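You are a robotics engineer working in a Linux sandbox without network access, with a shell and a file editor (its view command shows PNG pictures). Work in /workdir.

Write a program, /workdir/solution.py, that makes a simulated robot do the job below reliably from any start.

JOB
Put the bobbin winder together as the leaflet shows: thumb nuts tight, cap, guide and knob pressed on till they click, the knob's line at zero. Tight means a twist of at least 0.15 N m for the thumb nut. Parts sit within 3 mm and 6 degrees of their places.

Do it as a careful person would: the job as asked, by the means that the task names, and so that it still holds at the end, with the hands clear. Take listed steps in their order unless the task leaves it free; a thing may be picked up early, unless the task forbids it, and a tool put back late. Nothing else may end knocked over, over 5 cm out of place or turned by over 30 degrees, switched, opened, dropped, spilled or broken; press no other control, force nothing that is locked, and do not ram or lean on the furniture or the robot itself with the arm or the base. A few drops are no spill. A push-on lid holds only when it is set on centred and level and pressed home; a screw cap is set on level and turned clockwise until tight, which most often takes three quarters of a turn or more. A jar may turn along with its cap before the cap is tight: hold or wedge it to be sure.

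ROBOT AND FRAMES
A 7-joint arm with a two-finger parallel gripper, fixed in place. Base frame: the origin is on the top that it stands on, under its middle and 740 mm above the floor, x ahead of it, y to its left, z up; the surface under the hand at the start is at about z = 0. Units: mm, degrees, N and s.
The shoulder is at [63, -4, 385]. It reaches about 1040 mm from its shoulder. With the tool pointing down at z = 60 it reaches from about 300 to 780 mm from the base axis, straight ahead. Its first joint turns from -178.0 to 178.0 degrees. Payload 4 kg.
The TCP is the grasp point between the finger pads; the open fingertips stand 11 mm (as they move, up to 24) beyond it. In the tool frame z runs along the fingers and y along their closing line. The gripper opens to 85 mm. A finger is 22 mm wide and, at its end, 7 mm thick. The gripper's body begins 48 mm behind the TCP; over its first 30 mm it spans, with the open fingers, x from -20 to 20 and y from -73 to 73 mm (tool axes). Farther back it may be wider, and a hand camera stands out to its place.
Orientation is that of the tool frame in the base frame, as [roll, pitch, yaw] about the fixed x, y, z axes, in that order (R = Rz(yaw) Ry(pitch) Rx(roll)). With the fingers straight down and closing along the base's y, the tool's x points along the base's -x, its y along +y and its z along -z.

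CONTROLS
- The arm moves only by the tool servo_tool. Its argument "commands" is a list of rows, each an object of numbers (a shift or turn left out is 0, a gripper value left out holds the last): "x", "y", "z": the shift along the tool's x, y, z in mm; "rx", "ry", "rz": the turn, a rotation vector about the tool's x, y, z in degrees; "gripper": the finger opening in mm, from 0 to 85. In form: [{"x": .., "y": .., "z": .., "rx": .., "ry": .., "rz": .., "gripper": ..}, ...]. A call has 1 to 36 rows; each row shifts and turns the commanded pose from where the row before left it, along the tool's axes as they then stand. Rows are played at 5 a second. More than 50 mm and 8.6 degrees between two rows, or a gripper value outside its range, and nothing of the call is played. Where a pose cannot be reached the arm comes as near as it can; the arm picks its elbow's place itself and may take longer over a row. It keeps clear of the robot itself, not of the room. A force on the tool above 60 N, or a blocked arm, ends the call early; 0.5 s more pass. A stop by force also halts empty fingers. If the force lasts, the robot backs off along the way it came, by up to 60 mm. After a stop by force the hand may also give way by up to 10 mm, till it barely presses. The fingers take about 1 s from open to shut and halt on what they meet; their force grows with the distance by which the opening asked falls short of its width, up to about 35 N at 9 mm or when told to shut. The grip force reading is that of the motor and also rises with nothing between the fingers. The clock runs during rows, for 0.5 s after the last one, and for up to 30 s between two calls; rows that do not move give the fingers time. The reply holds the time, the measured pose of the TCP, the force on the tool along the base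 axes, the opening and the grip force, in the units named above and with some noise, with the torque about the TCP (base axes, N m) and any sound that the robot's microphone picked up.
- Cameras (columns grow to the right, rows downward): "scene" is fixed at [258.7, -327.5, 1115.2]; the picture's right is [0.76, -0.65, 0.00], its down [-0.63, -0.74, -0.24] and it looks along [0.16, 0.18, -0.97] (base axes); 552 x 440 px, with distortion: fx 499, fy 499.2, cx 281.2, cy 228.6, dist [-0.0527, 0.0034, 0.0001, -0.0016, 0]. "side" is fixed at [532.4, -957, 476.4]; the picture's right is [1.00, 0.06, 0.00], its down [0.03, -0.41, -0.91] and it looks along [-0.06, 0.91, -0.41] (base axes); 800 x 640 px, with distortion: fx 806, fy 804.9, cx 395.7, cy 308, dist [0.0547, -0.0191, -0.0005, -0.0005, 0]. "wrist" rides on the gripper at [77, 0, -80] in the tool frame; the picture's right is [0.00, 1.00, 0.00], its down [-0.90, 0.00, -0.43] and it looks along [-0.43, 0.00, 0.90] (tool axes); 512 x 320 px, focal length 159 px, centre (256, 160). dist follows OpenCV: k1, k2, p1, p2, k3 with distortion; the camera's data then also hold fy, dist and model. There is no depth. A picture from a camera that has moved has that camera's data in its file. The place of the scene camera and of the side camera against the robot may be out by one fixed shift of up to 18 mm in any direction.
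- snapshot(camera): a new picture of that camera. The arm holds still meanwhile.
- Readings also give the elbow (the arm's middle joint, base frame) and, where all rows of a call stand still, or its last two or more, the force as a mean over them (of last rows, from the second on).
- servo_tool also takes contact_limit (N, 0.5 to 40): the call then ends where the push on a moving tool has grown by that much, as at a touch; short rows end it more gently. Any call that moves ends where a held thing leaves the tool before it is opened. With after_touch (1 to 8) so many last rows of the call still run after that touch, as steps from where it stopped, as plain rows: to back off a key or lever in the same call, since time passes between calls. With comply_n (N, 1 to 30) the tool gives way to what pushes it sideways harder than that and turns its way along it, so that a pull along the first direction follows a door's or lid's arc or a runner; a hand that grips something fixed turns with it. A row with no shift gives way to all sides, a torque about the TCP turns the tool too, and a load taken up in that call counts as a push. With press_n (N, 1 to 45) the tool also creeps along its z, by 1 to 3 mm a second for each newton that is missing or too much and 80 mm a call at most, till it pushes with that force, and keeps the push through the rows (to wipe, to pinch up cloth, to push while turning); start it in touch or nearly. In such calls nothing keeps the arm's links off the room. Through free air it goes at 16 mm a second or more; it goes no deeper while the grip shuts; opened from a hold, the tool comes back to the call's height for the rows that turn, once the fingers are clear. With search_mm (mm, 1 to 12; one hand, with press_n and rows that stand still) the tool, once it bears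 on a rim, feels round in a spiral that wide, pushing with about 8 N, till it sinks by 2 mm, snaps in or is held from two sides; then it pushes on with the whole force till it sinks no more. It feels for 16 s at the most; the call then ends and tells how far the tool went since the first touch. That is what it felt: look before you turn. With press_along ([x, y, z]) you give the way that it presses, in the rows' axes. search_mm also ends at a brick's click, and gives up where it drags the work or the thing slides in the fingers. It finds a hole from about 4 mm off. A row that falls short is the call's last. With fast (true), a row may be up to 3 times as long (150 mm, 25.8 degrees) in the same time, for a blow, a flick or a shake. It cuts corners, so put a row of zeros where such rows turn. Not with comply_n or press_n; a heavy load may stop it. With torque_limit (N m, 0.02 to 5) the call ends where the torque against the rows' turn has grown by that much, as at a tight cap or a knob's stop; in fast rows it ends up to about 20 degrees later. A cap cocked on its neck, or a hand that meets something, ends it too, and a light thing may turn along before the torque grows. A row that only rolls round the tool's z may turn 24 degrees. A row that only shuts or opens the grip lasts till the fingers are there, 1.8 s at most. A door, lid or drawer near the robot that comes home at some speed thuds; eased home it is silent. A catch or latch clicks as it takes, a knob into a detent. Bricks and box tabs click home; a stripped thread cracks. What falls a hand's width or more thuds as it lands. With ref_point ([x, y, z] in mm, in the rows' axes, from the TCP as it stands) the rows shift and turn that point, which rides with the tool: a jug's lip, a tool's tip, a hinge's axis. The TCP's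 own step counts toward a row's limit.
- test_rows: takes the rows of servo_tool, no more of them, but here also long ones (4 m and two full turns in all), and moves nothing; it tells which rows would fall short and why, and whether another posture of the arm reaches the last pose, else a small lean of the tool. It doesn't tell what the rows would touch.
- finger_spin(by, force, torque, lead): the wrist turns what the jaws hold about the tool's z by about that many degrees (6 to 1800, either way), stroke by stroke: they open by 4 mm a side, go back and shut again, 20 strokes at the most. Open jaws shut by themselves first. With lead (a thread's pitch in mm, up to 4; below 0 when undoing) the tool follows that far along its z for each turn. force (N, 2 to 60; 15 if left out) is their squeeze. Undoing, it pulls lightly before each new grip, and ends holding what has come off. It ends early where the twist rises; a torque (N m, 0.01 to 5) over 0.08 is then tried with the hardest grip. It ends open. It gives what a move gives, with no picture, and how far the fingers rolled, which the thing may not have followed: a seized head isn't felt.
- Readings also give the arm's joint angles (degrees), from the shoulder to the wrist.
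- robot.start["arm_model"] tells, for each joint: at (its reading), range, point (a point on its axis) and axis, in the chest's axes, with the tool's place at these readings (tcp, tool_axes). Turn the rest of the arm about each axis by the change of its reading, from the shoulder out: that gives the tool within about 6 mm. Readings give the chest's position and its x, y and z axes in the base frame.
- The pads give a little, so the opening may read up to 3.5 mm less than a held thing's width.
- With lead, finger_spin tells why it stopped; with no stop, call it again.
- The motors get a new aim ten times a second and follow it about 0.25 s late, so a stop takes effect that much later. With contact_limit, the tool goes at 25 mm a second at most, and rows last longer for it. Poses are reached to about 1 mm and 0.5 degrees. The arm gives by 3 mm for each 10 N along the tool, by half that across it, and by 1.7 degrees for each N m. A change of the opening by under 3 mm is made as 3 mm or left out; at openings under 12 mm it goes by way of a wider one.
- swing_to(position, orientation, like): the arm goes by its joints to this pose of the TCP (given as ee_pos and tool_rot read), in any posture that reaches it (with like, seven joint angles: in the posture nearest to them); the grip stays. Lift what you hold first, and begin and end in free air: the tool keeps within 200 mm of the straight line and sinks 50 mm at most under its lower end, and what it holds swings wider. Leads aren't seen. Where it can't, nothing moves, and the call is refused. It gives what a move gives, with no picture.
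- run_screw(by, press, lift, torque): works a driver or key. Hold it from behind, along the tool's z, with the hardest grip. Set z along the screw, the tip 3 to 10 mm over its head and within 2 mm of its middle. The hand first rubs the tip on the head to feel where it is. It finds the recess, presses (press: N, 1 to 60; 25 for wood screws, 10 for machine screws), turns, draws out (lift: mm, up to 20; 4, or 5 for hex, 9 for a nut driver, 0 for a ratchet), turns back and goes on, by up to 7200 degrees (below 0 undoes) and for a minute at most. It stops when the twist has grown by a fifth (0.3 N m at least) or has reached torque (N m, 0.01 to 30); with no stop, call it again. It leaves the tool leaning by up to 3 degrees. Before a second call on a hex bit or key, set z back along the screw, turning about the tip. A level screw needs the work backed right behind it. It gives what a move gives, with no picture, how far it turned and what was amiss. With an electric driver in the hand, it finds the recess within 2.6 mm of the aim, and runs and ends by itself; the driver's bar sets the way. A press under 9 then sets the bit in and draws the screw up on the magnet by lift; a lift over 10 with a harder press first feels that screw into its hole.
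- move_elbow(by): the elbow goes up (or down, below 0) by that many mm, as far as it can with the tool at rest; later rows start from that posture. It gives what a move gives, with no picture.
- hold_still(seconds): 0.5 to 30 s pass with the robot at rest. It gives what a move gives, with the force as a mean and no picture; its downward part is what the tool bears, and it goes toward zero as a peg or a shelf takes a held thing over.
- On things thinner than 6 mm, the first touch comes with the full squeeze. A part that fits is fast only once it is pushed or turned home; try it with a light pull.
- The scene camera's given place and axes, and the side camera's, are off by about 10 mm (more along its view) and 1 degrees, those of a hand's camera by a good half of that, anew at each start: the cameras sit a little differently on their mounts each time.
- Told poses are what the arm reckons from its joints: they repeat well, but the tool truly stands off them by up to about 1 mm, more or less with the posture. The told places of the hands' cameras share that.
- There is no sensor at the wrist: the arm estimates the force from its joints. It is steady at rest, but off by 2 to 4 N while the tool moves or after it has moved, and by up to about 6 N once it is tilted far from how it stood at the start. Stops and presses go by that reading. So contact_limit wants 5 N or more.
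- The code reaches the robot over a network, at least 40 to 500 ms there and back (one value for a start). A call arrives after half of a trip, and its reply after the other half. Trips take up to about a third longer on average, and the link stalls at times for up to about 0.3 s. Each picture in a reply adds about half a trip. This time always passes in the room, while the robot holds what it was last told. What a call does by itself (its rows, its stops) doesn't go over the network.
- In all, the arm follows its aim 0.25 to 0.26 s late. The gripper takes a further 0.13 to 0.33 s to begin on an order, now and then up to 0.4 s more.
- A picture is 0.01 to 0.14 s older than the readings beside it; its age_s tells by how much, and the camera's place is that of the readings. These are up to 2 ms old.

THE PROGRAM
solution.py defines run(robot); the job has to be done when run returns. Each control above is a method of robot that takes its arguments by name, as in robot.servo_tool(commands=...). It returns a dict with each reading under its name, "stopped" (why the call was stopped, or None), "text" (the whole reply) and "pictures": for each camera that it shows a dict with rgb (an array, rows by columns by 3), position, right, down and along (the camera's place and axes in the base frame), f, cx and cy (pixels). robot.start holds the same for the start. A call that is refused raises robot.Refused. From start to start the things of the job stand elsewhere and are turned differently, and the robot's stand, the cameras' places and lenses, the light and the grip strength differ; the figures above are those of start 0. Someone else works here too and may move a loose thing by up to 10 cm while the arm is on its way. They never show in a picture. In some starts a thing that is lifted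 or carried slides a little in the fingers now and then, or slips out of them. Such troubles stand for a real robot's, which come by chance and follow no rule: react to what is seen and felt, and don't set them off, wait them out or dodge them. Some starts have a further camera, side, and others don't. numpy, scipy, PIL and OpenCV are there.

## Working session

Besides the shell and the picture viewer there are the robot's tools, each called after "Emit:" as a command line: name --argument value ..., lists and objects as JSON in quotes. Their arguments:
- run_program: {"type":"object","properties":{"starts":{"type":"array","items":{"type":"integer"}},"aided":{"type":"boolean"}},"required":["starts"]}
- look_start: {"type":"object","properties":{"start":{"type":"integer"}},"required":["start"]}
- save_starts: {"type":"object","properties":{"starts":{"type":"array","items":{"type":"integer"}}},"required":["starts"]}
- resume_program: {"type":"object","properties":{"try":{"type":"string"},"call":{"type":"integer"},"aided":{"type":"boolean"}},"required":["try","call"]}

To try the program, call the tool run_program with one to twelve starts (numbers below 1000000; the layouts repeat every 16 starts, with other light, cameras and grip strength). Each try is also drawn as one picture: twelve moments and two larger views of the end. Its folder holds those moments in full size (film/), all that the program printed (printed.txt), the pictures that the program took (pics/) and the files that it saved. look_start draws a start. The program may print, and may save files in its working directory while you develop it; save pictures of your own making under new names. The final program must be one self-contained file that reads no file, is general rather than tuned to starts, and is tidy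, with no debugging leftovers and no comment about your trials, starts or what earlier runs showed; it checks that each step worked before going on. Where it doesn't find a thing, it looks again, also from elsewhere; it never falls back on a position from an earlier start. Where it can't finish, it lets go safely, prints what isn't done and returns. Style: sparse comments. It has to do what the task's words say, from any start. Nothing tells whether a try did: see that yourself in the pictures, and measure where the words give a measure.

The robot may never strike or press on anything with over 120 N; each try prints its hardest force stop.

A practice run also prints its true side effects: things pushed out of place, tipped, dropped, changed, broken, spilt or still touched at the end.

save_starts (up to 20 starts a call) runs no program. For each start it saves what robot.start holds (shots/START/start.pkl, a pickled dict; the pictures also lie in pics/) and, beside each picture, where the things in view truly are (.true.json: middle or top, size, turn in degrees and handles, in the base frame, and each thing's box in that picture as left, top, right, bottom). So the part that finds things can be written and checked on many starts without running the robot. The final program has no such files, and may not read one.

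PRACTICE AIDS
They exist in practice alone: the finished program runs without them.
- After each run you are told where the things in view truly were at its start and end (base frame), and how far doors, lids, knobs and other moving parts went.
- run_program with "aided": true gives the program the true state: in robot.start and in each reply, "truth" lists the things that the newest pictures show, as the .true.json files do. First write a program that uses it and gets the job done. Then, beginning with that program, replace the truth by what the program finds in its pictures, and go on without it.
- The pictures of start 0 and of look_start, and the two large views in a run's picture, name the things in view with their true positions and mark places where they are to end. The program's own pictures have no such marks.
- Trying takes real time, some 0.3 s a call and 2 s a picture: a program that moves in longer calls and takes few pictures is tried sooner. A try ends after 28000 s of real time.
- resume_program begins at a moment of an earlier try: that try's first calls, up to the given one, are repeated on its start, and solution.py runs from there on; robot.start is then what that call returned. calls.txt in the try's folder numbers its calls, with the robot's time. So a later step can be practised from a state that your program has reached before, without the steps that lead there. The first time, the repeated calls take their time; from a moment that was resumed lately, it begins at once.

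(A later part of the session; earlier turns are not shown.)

```bash
cd /workdir && ls && wc -l src/* && cat build.py tail_dev.py && cat src/a_base.py src/b_shapes.py src/c_models.py
```

```text
__pycache__
ba.py
ba0.pkl
build.py
dev.py
fake.py
inhand.py
mont.py
pics
rc.py
runs
shots
show.py
solution.py
src
src_old1
start0
sv.pkl
t1.py
t10.py
t11.py
t12.py
t13.py
t14.py
t15.py
t16.py
t17.py
t18.py
t19.py
t2.py
t20.py
t21.py
t22.py
t23.py
t3.py
t4.py
t5.py
t6.py
t7.py
t8.py
t9.py
tail_dev.py
tail_survey.py
tr.py
v
x_survey.py
xl.py
   79 src/a_base.py
  130 src/b_shapes.py
  131 src/c_models.py
  224 src/d_vision.py
  243 src/e_finding.py
  269 src/f_arm.py
  170 src/g_bench.py
  123 src/h_scout.py
  216 src/i_grasps.py
  310 src/j_job.py
 1895 total
import glob,sys,re
def build(tail=None,final=False):
    s='\n\n'.join(open(f).read() for f in sorted(glob.glob('/workdir/src/*.py')))
    if final: s=''.join(l for l in s.splitlines(True) if '#DBG' not in l)
    if tail: s+=open(tail).read()
    compile(s,'solution.py','exec'); open('/workdir/solution.py','w').write(s); print(len(s.splitlines()),'lines')
if __name__=='__main__':
    a=sys.argv[1]
    build(None,True) if a=='final' else build(a)


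import pickle,os,glob,time,traceback
np.set_printoptions(precision=2,suppress=True,linewidth=200)
LOG=[]; JOB=[]; CALLS=open('trace.txt','w')
def trace(hand,name,a):
    r=hand.reply; extra={k:v for k,v in a.items() if k not in('commands','position','orientation','like')}
    head=[l for l in r['text'].splitlines() if not l.startswith(('time:','ee_pos','tool_rot','contact_force','moment','finger_gap','gripper_force','joint angles','elbow','chest','joints allow','mean force','stopped'))]
    print(r['time'],name,len(a.get('commands',[])),extra,r['ee_pos'],'F',r['contact_force'],'M',r['moment'],'gap',r['finger_gap'],r['gripper_force'],str(r['stopped'])[:90],head,file=CALLS,flush=True)
def keep(hand,picture):
    j=JOB[0]
    LOG.append(dict(picture=picture,tool=hand.tool,gap=hand.gap,time=hand.reply['time'],step=len(STEPS)-len(j.bench.steps),hold=None if j.grasp is None else j.grasp.hold))
def state_of(job):
    b=job.bench
    return dict(start=job.start0,time=job.hand.reply['time'],mount=job.hand.mount,camera=job.hand.camera,joints=job.hand.joints,tool=job.hand.tool,wood=job.hand.wood,home=job.scout.home,outline=b.outline,housing=b.housing,leaflet=b.leaflet,rack=b.rack,
      parts=[({k.name:v for k,v in p.options.items()},p.on,p.kind.name,p.fast) for p in b.parts],mounted=[(k.name,p) for k,p in b.mounted],done=len(STEPS)-len(b.steps))
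def checkpoint(job):
    job.hand.wait(); s=state_of(job); pickle.dump(s,open(f"state_{s['time']:07.1f}.pkl",'wb'))
def restore(robot):
    t=robot.start['time']; folder=open('/workdir/resume.txt').read().strip()
    f=min(glob.glob(f'/workdir/runs/{folder}/state_*.pkl'),key=lambda f:abs(float(f[-11:-4])-t)); s=pickle.load(open(f,'rb')); print('resume',f,t)
    class R: start=s['start']
    job=Job(R); h,b=job.hand,job.bench; h.robot=robot; h.note(robot.start); h.aim=h.tool; h.mount=s['mount']; h.view.pose=h.view.told@h.mount; job.start0=s['start']
    b.outline,b.housing,b.leaflet,b.rack=s['outline'],s['housing'],s['leaflet'],s['rack']
    for o,r,n,fast in s['parts']:
        p=Part({KINDS[k]:v for k,v in o.items()},r); p.kind=KINDS[n]; p.fast=fast; b.parts.append(p)
    b.mounted=[(KINDS[k],p) for k,p in s['mounted']]; b.steps=STEPS[s['done']:]
    return job
def run(robot):
    if robot.start['time']>0: job=restore(robot)
    else: job=Job(robot); job.start0=dict(robot.start)
    JOB.append(job); keep(job.hand,job.start0['pictures']['wrist'])
    import builtins; out=open('log.txt','w'); quiet=builtins.print
    def both(*a,**k):
        if 'file' in k: return quiet(*a,**k)
        quiet(*a,file=out,flush=True)
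        if not str(a[0]).startswith('   ') and (not LOUD or 0): pass
    LOUD=False; globals()['print']=both
    try: job.assemble()
    except Exception: print(traceback.format_exc()); quiet(traceback.format_exc()[-600:])
    quiet('left',len(job.bench.steps),'cpu',round(time.process_time()))
    pickle.dump((LOG,state_of(job)),open('views.pkl','wb'))
"""Assembles the bobbin winder in the order of its leaflet.

Parts are found by fitting their outlines to the hand camera's pictures. Lengths are in mm, angles
in degrees, and poses are 4 x 4 matrices in the base frame unless their name says otherwise.
"""
import copy
import itertools
import re

import cv2
import numpy as np
from scipy.optimize import least_squares, linear_sum_assignment
from scipy.spatial import cKDTree
from scipy.spatial.transform import Rotation

UP = np.array([0.0, 0.0, 1.0])
inv = np.linalg.inv
norm = np.linalg.norm


class Trouble(Exception):
    """A step did not work out."""


class NoWay(Trouble):
    """The arm has no free way to a pose."""


class Lost(Trouble):
    """The part has left the fingers."""


def turn(vector):
    return Rotation.from_rotvec(np.radians(vector)).as_matrix()


def turn_of(matrix):
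    return Rotation.from_matrix(matrix[:3, :3]).as_rotvec(degrees=True)


def frame(position=(0, 0, 0), rotation=None, yaw=0.0):
    pose = np.eye(4)
    pose[:3, :3] = turn([0, 0, yaw]) if rotation is None else rotation
    pose[:3, 3] = position
    return pose


def shifted(pose, by):
    return frame(pose[:3, 3] + by, pose[:3, :3])


def nudged(pose, step):
    return frame(pose[:3, 3] + step[:3], turn(step[3:]) @ pose[:3, :3])


def apply(pose, points):
    return np.asarray(points, float) @ pose[:3, :3].T + pose[:3, 3]


def heading(vector):
    return np.degrees(np.arctan2(vector[1], vector[0]))


def wrap(angle):
    return (angle + 180) % 360 - 180


def lean_of(pose):
    return np.degrees(np.arccos(np.clip(pose[2, 2], -1, 1)))


def apart(a, b, point=(0, 0, 0)):
    """How far one of their points lies apart in two poses, and how far they are turned apart."""
    return norm(apply(a, point) - apply(b, point)), norm(turn_of(inv(a) @ b))


def pointing_down(yaw, tilt=0.0):
    """Tool axes with the camera toward yaw, leaning about the closing line; tilt > 0 lifts it."""
    return turn([0, 0, yaw]) @ np.diag([1.0, -1.0, -1.0]) @ turn([0, tilt, 0])
# ---------------------------------------------------------------- shapes

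class Piece:
    """A convex solid between two level rings. edges: 'all', 'outline', 'top outline' or 'none'."""

    def __init__(self, low, high, smooth, edges):
        self.low, self.high, self.smooth, self.edges = low, high, smooth, edges
        sides = np.cross(np.roll(low + high, -1, 0) - low - high, high - low)
        self.normals = np.vstack([sides / norm(sides, axis=1)[:, None], -UP, UP])
        self.offsets = (self.normals * np.vstack([low, low[0], high[0]])).sum(1)
        self.middle = (low + high).mean(0) / 2
        self.radius = norm(np.vstack([low, high]) - self.middle, axis=1).max()
        self.above = self.below = None

    def segments(self, eye):
        """The edges that show from eye, as starts, ends and whether they lie on the outline."""
        front = self.normals @ eye > self.offsets
        side, before = front[:-2], np.roll(front[:-2], 1)
        top = (self.above.normals @ eye > self.above.offsets)[:-2] if self.above else front[-1]
        sharp = self.edges == 'all'
        groups = [(self.high, np.roll(self.high, -1, 0), side, top, sharp and not self.above),
                  (self.low, self.high, side, before, sharp and not self.smooth),
                  (self.low, np.roll(self.low, -1, 0), side, front[-2], sharp)]
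        count = {'none': 0, 'top outline': 1}.get(self.edges, 2 if self.below else 3)
        for start, end, a, b, creases in groups[:count]:
            keep = (a | b) if creases else (a ^ b)
            yield start[keep], end[keep], (a ^ b)[keep]


def circle(radius, z, at=(0, 0), sides=32):
    angles = np.arange(sides) * 2 * np.pi / sides
    return np.c_[at[0] + radius * np.cos(angles), at[1] + radius * np.sin(angles), np.full(sides, z)]


def rectangle(x0, x1, y0, y1, z):
    return np.array([[x0, y0, z], [x1, y0, z], [x1, y1, z], [x0, y1, z]], float)


def lathe(*profile, at=(0, 0), edges='outline'):
    """A turned solid from (radius, height) pairs, bottom first."""
    pieces = [Piece(circle(r0, z0, at), circle(r1, z1, at), True, edges)
              for (r0, z0), (r1, z1) in zip(profile, profile[1:]) if z1 > z0]
    for lower, upper in zip(pieces, pieces[1:]):
        if np.allclose(lower.high, upper.low):
            lower.above, upper.below = upper, lower
    return pieces


def box(x0, x1, y0, y1, z0, z1, edges='all'):
    return [Piece(rectangle(x0, x1, y0, y1, z0), rectangle(x0, x1, y0, y1, z1), False, edges)]


def along(starts, ends, spacing):
    """Evenly spread points on segments, with the segment that each lies on."""
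    lengths = norm(ends - starts, axis=1)
    total = np.cumsum(lengths)
    marks = np.arange(spacing / 2, total[-1], spacing) if len(total) else np.zeros(0)
    index = np.searchsorted(total, marks)
    share = 1 - (total[index] - marks) / lengths[index]
    return starts[index] + share[:, None] * (ends - starts)[index], index


class Shape:
    """Convex pieces, and closed lines such as the rims of holes on their faces."""

    def __init__(self, pieces, marks=(), spacing=4.0):
        self.pieces, self.marks, self.spacing = pieces, list(marks), spacing
        self.corners = np.vstack([ring for p in pieces for ring in (p.low, p.high)])
        self.middle = (self.corners.min(0) + self.corners.max(0)) / 2
        self.radius = norm(self.corners - self.middle, axis=1).max()
        self.bounds = np.array([[*piece.middle, piece.radius] for piece in pieces])
        self._skin = None

    def contour(self, eye, spacing):
        groups = [g for piece in self.pieces for g in piece.segments(eye)]
        groups += [(m, np.roll(m, -1, 0), np.zeros(len(m), bool)) for m in self.marks]
        starts, ends, outline = (np.concatenate(column) for column in zip(*groups))
        points, index = along(starts, ends, spacing)
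        tangents = (ends - starts)[index]
        return points, tangents / norm(tangents, axis=1)[:, None], outline[index]

    def hides(self, eye, points, shrink):
        """Which points the shape hides from eye."""
        hidden = np.zeros(len(points), bool)
        rays = points - eye
        lengths = norm(rays, axis=1)[:, None]
        middles, radii = self.bounds[:, :3] - eye, self.bounds[:, 3] - min(shrink, 0)
        ahead = np.clip(rays @ middles.T / lengths, 0, lengths)
        close = (middles ** 2).sum(1) - 2 * ahead * (rays @ middles.T) / lengths + ahead ** 2 < radii ** 2
        for number in np.nonzero(close.any(0))[0]:
            piece, near = self.pieces[number], np.nonzero(close[:, number] & ~hidden)[0]
            rate = rays[near] @ piece.normals.T
            cut = (piece.offsets - shrink - piece.normals @ eye) / np.where(rate == 0, 1e-9, rate)
            enter = np.where(rate < 0, cut, 0).max(1)
            hidden[near] = enter < np.minimum(np.where(rate >= 0, cut, 1).min(1), 1)
        return hidden

    def skin(self):
        """Points spread over the surface, for checks of clearance."""
        if self._skin is None:
            points = []
            for p in self.pieces:
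                centre = p.high.mean(0)
                rings = [p.low + (p.high - p.low) * s for s in self._steps(norm(p.high[0] - p.low[0]))]
                rings += [p.high + (centre - p.high) * s for s in self._steps(norm(p.high[0] - centre))[1:-1]]
                points += [along(r, np.roll(r, -1, 0), self.spacing)[0] for r in rings]
                points += [] if p.smooth else [p.low, p.high]
            self._skin = np.vstack(points)
        return self._skin

    def _steps(self, length):
        return np.linspace(0, 1, int(length / self.spacing) + 2)


def fingertip(gap):
    """How far the fingertips stand beyond the TCP at this opening."""
    return np.sqrt(57.1 ** 2 - (gap / 2 - 4.9) ** 2) - 32.2


def hand_boxes(gap):
    """Fingers first, then linkage, body and cameras, as x0, x1, y0, y1, z0, z1 in the tool frame."""
    tip, y, wide = fingertip(gap), gap / 2, 58 + 0.18 * gap
    side = [(-11, 11, y, y + 7, tip - 38, tip), (-9, 9, y + 6, y + 14, tip - 44, tip - 6),
            (-14, 14, y + 1, y + 27, tip - 58, tip - 39),
            (-19, 19, min(y - 2, 10), max(y + 29, wide - 9), -66, tip - 52)]
    boxes = [b for x0, x1, y0, y1, z0, z1 in side
             for b in ((x0, x1, y0, y1, z0, z1), (x0, x1, -y1, -y0, z0, z1))]
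    return np.array(boxes + [(-20, 20, -22, 22, -70, -48), (-21, 21, -wide, wide, -98, -62),
                             (-38, 38, -40, 40, -200, -88), (-57, -36, -22, 22, -124, -77),
                             (36, 99, -14, 14, -122, -79), (30, 85, -48, 48, -168, -130)], float)
# ---------------------------------------------------------------- the winder and its surroundings

DECK = 54.0
STUD, SPINDLE, PIVOT = (7.9, -36.0), (93.9, -38.0), (100.0, 36.0)
GUIDE_PIN, KNOB_PIN, CONE_PIN, SOCKET = (37.9, 32.0), (-72.1, -38.0), (-92.1, 32.0), (-27.1, 32.0)


def pin(at, radius, foot, top):
    return lathe((radius, foot), (radius, top - 0.6 * radius), (0.55 * radius, top), at=at)


def square(half, z, at=(0, 0)):
    return rectangle(at[0] - half, at[0] + half, at[1] - half, at[1] + half, z)


def post(half, z0, z1, at=(0, 0), edges='all'):
    return [Piece(square(half, z0, at), square(half, z1, at), False, edges)]


def ring(radius, height, bore, edges='all'):
    return Shape(lathe((radius, 0), (radius, height), edges=edges), [circle(bore, height)])


def turned(*profile, bore):
    return Shape(lathe(*profile), [circle(bore, profile[-1][1])])


HOUSING = Shape(
    box(-129.5, 129.5, -69.5, 69.5, 0, 51.8, 'top outline') + box(-127, 127, -67, 67, 50, 53.8, 'none')
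    + post(11.85, DECK, 77.1, SOCKET) + box(90.4, 109.6, 4.5, 47.5, DECK, 63.2)
    + pin(CONE_PIN, 3.85, DECK, 116.1) + pin(STUD, 2.7, DECK, 104) + pin(SPINDLE, 2.7, DECK, 84.3)
    + pin(PIVOT, 2.7, 63.2, 86.1) + pin((100, 12), 1.4, 63.2, 69.6)
    + [piece for at in (GUIDE_PIN, KNOB_PIN)
       for piece in pin(at, 2.7, DECK, 65.6) + lathe((6.3, DECK), (6.3, 55.1), at=at)],
    [square(6.2, 77.1, SOCKET)], spacing=5)

PEGS = {'disc': (170, 50), 'washer': (230, 110)}
RACK = Shape(box(-24.5, 254.5, -32, 32, 0, 12.5) + post(13, 12.5, 35.5)
             + [p for x in (50, 110, 170, 230) for p in lathe((5, 12.5), (5, 23.5), at=(x, 0), edges='none')],
             [square(8.4, 35.5)], spacing=6)
FULL_RACK = Shape(RACK.pieces + [piece for name, radius in (('disc', 14.5), ('washer', 12.1)) for x in PEGS[name]
                                 for piece in lathe((radius, 24), (radius, 27), at=(x, 0))])


LEAFLET_SLOPE = 150 / 265
LEAFLET = Shape([Piece(rectangle(-210.5, 210.5, 3, 5, 4), rectangle(-210.5, 210.5, 150, 152, 265), False, 'outline'),
                 Piece(rectangle(-211, 211, 4, 192, 0), rectangle(-211, 211, 151, 154, 264), False, 'none')], spacing=12)
STAND = Shape(box(-90, 122, -130, 216, 67, 101) + lathe((111, 0), (111, 67))
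              + lathe((55, 102), (55, 440), at=(60, 0)) + lathe((45, 102), (45, 800), at=(-50, 175)), spacing=8)


class Kind:
    """A sort of part, standing on z = 0 of its frame.

    period: the turn about z that leaves it the same, 0 if any does. square: it has flat sides to be
    taken by. tips: how far above its foot the fingertips go. flips: it is the same upside down.
    """

    def __init__(self, name, colour, shape, width, period=0, square=False, tips=1.5, flips=False, soft=False):
        self.name, self.colour, self.shape, self.width = name, colour, shape, width
        self.period, self.square, self.tips, self.flips, self.soft = period, square, tips, flips, soft
        self.height = shape.corners[:, 2].max()
        core = max(shape.pieces, key=lambda piece: np.ptp(np.vstack([piece.low, piece.high]), axis=0).prod())
        self.centre = core.middle
        self.core = np.vstack([core.middle + (np.vstack([core.low, core.high]) - core.middle) * s for s in (0.5, 0.75)])
        self.usual = 'lying' if name in ('guide', 'mast') else 'upright'
        self.stances = {} if name == 'mast' else {'upright': np.eye(3)}
        if not flips:
            self.stances['inverted'] = turn([180, 0, 0])
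        if self.height > 0.4 * width:
            self.stances['lying'] = min((turn([0, angle, 0]) for angle in np.arange(80, 100.1, 0.5)),
                                        key=lambda rotation: self.resting(rotation)[2, 3] + (rotation @ self.centre)[2])

    def resting(self, rotation, at=(0, 0, 0)):
        """The pose, so turned, with its centre over a point and its lowest corner level with it."""
        offset = np.r_[(rotation @ self.centre)[:2], (self.shape.corners @ rotation[2]).min()]
        return frame(np.asarray(at) - offset, rotation)

    def flipped(self, pose):
        return pose @ frame(self.height * UP, turn([180, 0, 0]))


PLAIN = ('black', 'grey', 'white')
NOSE = np.array([[37.2, -7.3, 0], [51.5, -2.8, 0], [51.5, 2.8, 0], [37.2, 7.3, 0]])
WIRE = [piece for s in (1, -1) for piece in box(*sorted((11 * s, 59 * s)), -1.5, 1.5, 21.5, 24.5, 'outline')
        + lathe((7.5, 21.5), (7.5, 24.5), at=(66 * s, 0))]
KINDS = {kind.name: kind for kind in (
    Kind('base', 'green', ring(16.35, 9.5, 3.1), 33, flips=True),
    Kind('washer', 'red', ring(12.1, 3, 4, 'outline'), 24.5, tips=-4.5, flips=True),
    Kind('disc', 'grey', ring(14.5, 3, 3.8, 'outline'), 30, tips=-4.5, flips=True),
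    Kind('spring', 'black', turned((10, 0), (10, 2), (9, 2), (9, 13.8), (10, 13.8), (10, 15.8), bore=3.7), 20,
         flips=True),
    Kind('nut', 'yellow', turned((7.4, 0), (7.4, 4.3), (12.1, 4.3), (12.1, 12.9), (11, 13.8), bore=3), 24.5, tips=3),
    Kind('collar', 'black', ring(14.15, 9.7, 3.1), 29, flips=True),
    Kind('bobbin', 'grey', turned((12.7, 0), (12.7, 0.8), (5, 0.8), (5, 10.1), (12.7, 10.1), (12.7, 10.9), bore=3.1),
         25, tips=0.5, flips=True),
    Kind('cap', 'blue', turned((7.75, 0), (7.75, 12.7), (5.6, 16), bore=5.55), 16),
    Kind('lever', 'red', Shape(box(-10.8, 37.2, -7.85, 7.85, 0, 9.8) + [Piece(NOSE + 2.3 * UP, NOSE + 7.7 * UP, False, 'all')],
                               [circle(3.3, 9.8), circle(2.3, 9.8, (24, 0))]), 16, 360, True, flips=True),
    Kind('guide', 'white', Shape(lathe((7.3, 0), (7.3, 14.6), (5.1, 18.4), (7.3, 22.1), (7.3, 25.4), (5, 27.2)),
                                 [circle(2.7, 0)]), 15, tips=2),
    Kind('knob', 'black', Shape(lathe((14.25, 0), (14.25, 16), (13.3, 17.6)), [rectangle(1, 13, -1.6, 1.6, 17.9)]),
         28.5, 360),
    Kind('pad', 'grey', ring(26.7, 8.5, 4.6), 53.5, flips=True, soft=True),
    Kind('holder', 'yellow', turned((13.25, 0), (10.8, 41.5), bore=4.2), 24, tips=18),
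    Kind('cone', 'purple', turned((26.3, 0), (26.3, 7.5), (23.9, 7.5), (19.7, 81.7), (14.3, 88.6), (11.2, 88.6),
                                  (10.75, 100), bore=8), 43, tips=50),
    Kind('mast', 'grey', Shape(post(5.9, 0, 150)), 12, 90, True, tips=105, flips=True),
    Kind('bar', 'green', Shape(post(10.85, 0, 26.6) + WIRE), 22, 180, True, tips=4))}


class Step:
    """Where a part goes in the housing's frame.

    entry: the top of the pin or socket that takes it. key: the top of a second pin that sets its turn.
    """

    def __init__(self, name, at, seat, entry, fit='loose', yaw=0.0, key=None):
        self.kind, self.entry, self.fit = KINDS[name], entry, fit
        self.seat, self.height = frame([*at, seat], yaw=yaw), seat
        self.threaded = entry - 4.5 if key is None else key - 3


STEPS = [Step('base', STUD, 54, 104), Step('washer', STUD, 64, 104), Step('disc', STUD, 67, 104),
         Step('disc', STUD, 70, 104), Step('washer', STUD, 73, 104), Step('spring', STUD, 76, 104),
         Step('nut', STUD, 92, 104, 'screw'),
         Step('collar', SPINDLE, 54, 84.3), Step('bobbin', SPINDLE, 64, 84.3), Step('cap', SPINDLE, 75, 84.3, 'click'),
         Step('lever', PIVOT, 63.8, 86.1, yaw=-90, key=69.6), Step('nut', PIVOT, 73.8, 86.1, 'screw'),
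         Step('guide', GUIDE_PIN, 55, 65.6, 'click'), Step('knob', KNOB_PIN, 55, 65.6, 'click', yaw=180),
         Step('pad', CONE_PIN, 54, 116.1), Step('holder', CONE_PIN, 63, 116.1), Step('cone', CONE_PIN, 63, 116.1),
         Step('mast', SOCKET, 54, 77.1), Step('bar', SOCKET, 186, 204)]
```

```bash
cd /workdir && cat src/d_vision.py
```

```text
# ---------------------------------------------------------------- pictures

def camera_pose(picture):
    axes = np.stack([picture['right'], picture['down'], picture['along']], 1)
    return frame(picture['position'], Rotation.from_matrix(axes).as_matrix())


def sample(image, pixels, border=cv2.BORDER_REPLICATE):
    flat = pixels.reshape(-1, 2).astype(np.float32)
    width = 1024
    grid = np.resize(flat, (len(flat) // width + 1, width, 2))
    values = cv2.remap(image, grid, None, cv2.INTER_LINEAR, borderMode=border)
    return values.reshape(-1, *image.shape[2:])[:len(flat)].reshape(pixels.shape[:-1] + image.shape[2:])


def tint_of(rgb):
    """Red and blue against green, which light and shade leave nearly alone."""
    logs = np.log(cv2.GaussianBlur(np.asarray(rgb)[..., :3].astype(np.float32), (0, 0), 0.8) + 8)
    return np.stack([logs[..., 0] - logs[..., 1], logs[..., 2] - logs[..., 1]], -1)


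class View:
    """A picture from the hand's camera; tints are taken against that of the bench."""

    def __init__(self, picture, camera, mount, tool, gap, wood):
        self.told = tool @ camera
        self.pose = self.told @ mount
        self.tool, self.gap = tool, gap
        self.focal, self.centre = picture['f'], np.array([picture['cx'], picture['cy']]) - 0.5
        self.rgb = np.asarray(picture['rgb'])[..., :3].astype(np.float32)
        self.size = np.array(self.rgb.shape[1::-1])
        self.smooth = cv2.GaussianBlur(self.rgb, (0, 0), 0.5)
        self.tint, self.light = tint_of(self.rgb) - np.float32(wood), self.smooth.mean(-1)
        deeper, across = self.tint @ np.float32([0.45, -0.89]), self.tint @ np.float32([0.89, 0.45])
        self.wood = np.hypot(np.where(deeper > 0, deeper / 0.19, deeper / 0.11), across / 0.095) < 1
        self.colours = {}
        self.hand = Shape([piece for bounds in hand_boxes(gap)[:10] for piece in box(*bounds)])
        self.covered = cv2.dilate(self.mask([(self.hand, tool)]), np.ones((5, 5))) > 0

    def mask(self, things):
        image = np.zeros(self.light.shape, np.uint8)
        for shape, pose in things:
            for piece in shape.pieces:
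                corners = self.project(apply(pose, np.vstack([piece.low, piece.high])))
                cv2.fillConvexPoly(image, cv2.convexHull((corners * 8).round().astype(np.int32)), 1, shift=3)
        return image

    def coloured(self, name):
        if not self.colours:
            red, blue, wood = self.tint[..., 0], self.tint[..., 1], self.wood.astype(np.float32)
            usual = np.median(self.light[self.wood]) if self.wood.any() else self.light.mean()
            near, weight = (cv2.blur(image, (41, 41)) for image in (self.light * wood, wood))
            light = self.light * (weight + 0.01) / (near + 0.01 * usual)
            plain = (blue > 0.13) & (blue < 0.45) & (red > -0.3) & (red < 0.1)
            self.colours = {'red': (red > 0.27) & (blue > -0.12), 'green': (red < -0.27) & (blue < 0.33),
                            'blue': (blue > 0.45) & (red < -0.12), 'purple': (blue > 0.42) & (red > -0.08),
                            'yellow': (blue < -0.27) | ((light > 1.3) & (blue < 0.1) & ~self.wood),
                            'black': plain & (light < 0.62), 'grey': plain & (light > 0.45),
                            'white': plain & (light > 0.85), 'plain': plain}
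        return self.colours[name]

    def share(self, mask, points):
        return sample(mask.astype(np.float32), self.project(points)).mean()

    def moved(self, tool):
        """The same camera with the hand elsewhere, to tell what it would show."""
        view = copy.copy(self)
        view.pose, view.tool = tool @ inv(self.tool) @ self.pose, tool
        return view

    def cutout(self):
        """The same view with no edges but those of the bare bench."""
        view = copy.copy(self)
        view.smooth = cv2.GaussianBlur(self.wood.astype(np.float32), (0, 0), 1)[..., None] * np.float32([60, 60])
        return view

    @property
    def eye(self):
        return self.pose[:3, 3]

    def project(self, points):
        local = (points - self.eye) @ self.pose[:3, :3]
        return local[..., :2] / np.maximum(local[..., 2:], 1.0) * self.focal + self.centre

    def on_level(self, pixels, z):
        """Where the rays through these pixels meet the level z."""
        flat = (np.asarray(pixels, float) - self.centre) / self.focal
        rays = np.concatenate([flat, np.ones_like(flat[..., :1])], -1) @ self.pose[:3, :3].T
        return self.eye + rays * (z - self.eye[2]) / np.minimum(rays[..., 2:], -1e-3)

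    def grain(self, point):
        """The size of a pixel at this point."""
        return max((point - self.eye) @ self.pose[:3, 2], 1.0) / self.focal

    def shows(self, points, others=(), border=3, shrink=-1.5):
        pixels = self.project(points)
        seen = ((pixels > border) & (pixels < self.size - 1 - border)).all(-1)
        columns, rows = pixels[seen].round().astype(int).T
        hand = [(self.hand, self.tool)] if self.covered[rows, columns].any() else []
        for shape, pose in [*hand, *others]:
            back, index = inv(pose), np.nonzero(seen)[0]
            if len(index):
                seen[index] = ~shape.hides(apply(back, self.eye), apply(back, points[index]), shrink)
        return seen


class Outline:
    """The visible edges of a shape in one view."""

    def __init__(self, view, shape, pose, others=(), step=1.5):
        self.view = view
        eye = apply(inv(pose), view.eye)
        points, tangents, outer = shape.contour(eye, step * view.grain(apply(pose, shape.middle)))
        clear = ~shape.hides(eye, points, 0.12)
        points, tangents, outer = points[clear], tangents[clear], outer[clear]
        seen = view.shows(apply(pose, points), others)
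        self.share = seen.mean() if len(seen) else 0.0
        self.points, self.outer = points[seen], outer[seen]
        run = self.pixels(pose, tangents[seen] * 0.1) - self.pixels(pose)
        self.normals = run[:, ::-1] * [1, -1] / np.maximum(norm(run, axis=1), 1e-9)[:, None]

    def pixels(self, pose, offset=0.0):
        return self.view.project(apply(pose, self.points + offset))

    def gradient(self, pixels, normals, half):
        """The slope of the picture across these points, and its brightness there."""
        a, b = (sample(self.view.smooth, pixels + s * normals) for s in (half, -half))
        return norm(a - b, axis=-1) / (2 * half), norm(a + b, axis=-1) / 2 + 40

    def strength(self, poses, half):
        """For each pose, how well edges in the picture back each point up, summed."""
        points = np.einsum('kij,nj->kni', poses[:, :3, :3], self.points) + poses[:, None, :3, 3]
        value = np.divide(*self.gradient(self.view.project(points), self.normals, half))
        return (value / (value + 0.054 / half)).sum(1)

    def find(self, pose, reach):
        """The nearest strong edge across each point: its pixel and a weight, 0 where there is none."""
        offsets = np.arange(-reach - 0.5, reach + 0.51, 0.25)
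        base = self.pixels(pose)
        normals = self.normals[:, None]
        value, brightness = self.gradient(base[:, None] + offsets[:, None] * normals, normals, 0.6)
        middle, contrast = value[:, 2:-2], (value / brightness)[:, 2:-2]
        peaks = (middle >= value[:, 1:-3]) & (middle >= value[:, 3:-1]) & (contrast > 0.025)
        liked = peaks * contrast * np.exp(-(offsets[2:-2] / reach) ** 2)
        rows, best = np.arange(len(base)), liked.argmax(1) + 2
        left, top, right = (value[rows, best + k] for k in (-2, 0, 2))
        fine = np.clip(0.25 * (right - left) / np.maximum(2 * top - left - right, 1e-6), -0.3, 0.3)
        found = (peaks * contrast)[rows, best - 2]
        return base + (offsets[best] + fine)[:, None] * self.normals, found / (found + 0.06)

    def misses(self, pose, targets):
        return ((self.pixels(pose) - targets) * self.normals).sum(1)


def outlines(views, shape, pose, others=(), step=1.5):
    found = [Outline(view, shape, pose, others, step) for view in views]
    return [outline for outline in found if len(outline.points) >= 4]


def best_shift(views, shape, pose, shifts, others=(), step=2.5, half=0.9):
    """The shift that lays the shape's edges best on those of the pictures, and its score."""
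    lines = outlines(views, shape, pose, others, step)
    if not lines:
        return pose, 0.0
    poses = np.repeat(pose[None], len(shifts), 0)
    poses[:, :3, 3] += shifts
    score = sum(line.strength(poses, half) for line in lines) / sum(len(line.points) for line in lines)
    return poses[score.argmax()], score.max()


def level_grid(reach, step):
    ticks = np.arange(-(reach // step), reach // step + 1) * step
    return np.array([(x, y, 0) for x in ticks for y in ticks if np.hypot(x, y) <= reach + 1e-6])


def refine(views, shape, pose, slack, others=(), reaches=(2.5, 1.5, 1, 1), axes=np.eye(3), step=1.5,
           pivot=(0, 0, 0)):
    """Fits the pose to the pictures' edges; slack is the leeway of its six freedoms along axes.

    Returns the pose and the share of the edges that were found where they should be.
    """
    basis = np.kron(np.eye(2), axes) * np.asarray(slack, float)
    start, back = pose @ frame(pivot), inv(frame(pivot))
    state, quality, lines = np.zeros(6), 0.0, []
    for number, reach in enumerate(reaches):
        if number < 2:
            lines = outlines(views, shape, pose, others, step)
        if not lines:
            break
        targets, weights = zip(*(line.find(pose, reach) for line in lines))
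        weight = np.concatenate(weights)

        def misses(values):
            moved = nudged(start, basis @ values) @ back
            return np.concatenate([line.misses(moved, t) for line, t in zip(lines, targets)])

        miss = misses(state)
        slope = np.stack([(misses(state + d) - miss) / 0.01 if s else 0 * miss
                          for d, s in zip(np.eye(6) * 0.01, slack)], 1)
        change = np.zeros(6)
        for _ in range(4):
            w = 2 * weight / (1 + ((miss + slope @ change) / (0.35 * reach)) ** 2)
            change = -np.linalg.solve(slope.T @ (w[:, None] * slope) + np.eye(6), slope.T @ (w * miss) + state)
        state = state + change
        pose = nudged(start, basis @ state) @ back
        quality = np.mean(np.minimum(weight / 0.5, 1) * np.exp(-((miss + slope @ change) / 0.7) ** 2))
    return pose, quality


def track(views, shape, pose, others, least):
    """Fits a big thing that stands on the bench, seeking ever wider if it has moved; None if that fails."""
    middle = frame(shape.middle)
    grain = views[0].grain(apply(pose, shape.middle))
    for reach, spacing, swing in ((0, 1, 0), (16, 2, 3), (120, 5, 30)):
        guesses = [best_shift(views, shape, pose @ middle @ frame(yaw=yaw) @ inv(middle), level_grid(reach, spacing),
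                              others, 2 + spacing, max(0.6 * spacing / grain, 0.9)) for yaw in range(-swing, swing + 1, 3)]
        found = max(guesses, key=lambda guess: guess[1])[0]
        if reach:
            found = refine(views, shape, found, (4, 4, 0, 0, 0, 2), others, (4, 3, 2), step=3, pivot=shape.middle)[0]
        found, quality = refine(views, shape, found, (1.5, 1.5, 0.6, 0, 0, 0.5), others, step=2, pivot=shape.middle)
        print('   track', len(shape.pieces), reach, round(quality, 2), (found - pose)[:3, 3].round(1), turn_of(inv(pose) @ found)[2].round(2))  #DBG
        if quality > least:
            return found
    return None
```

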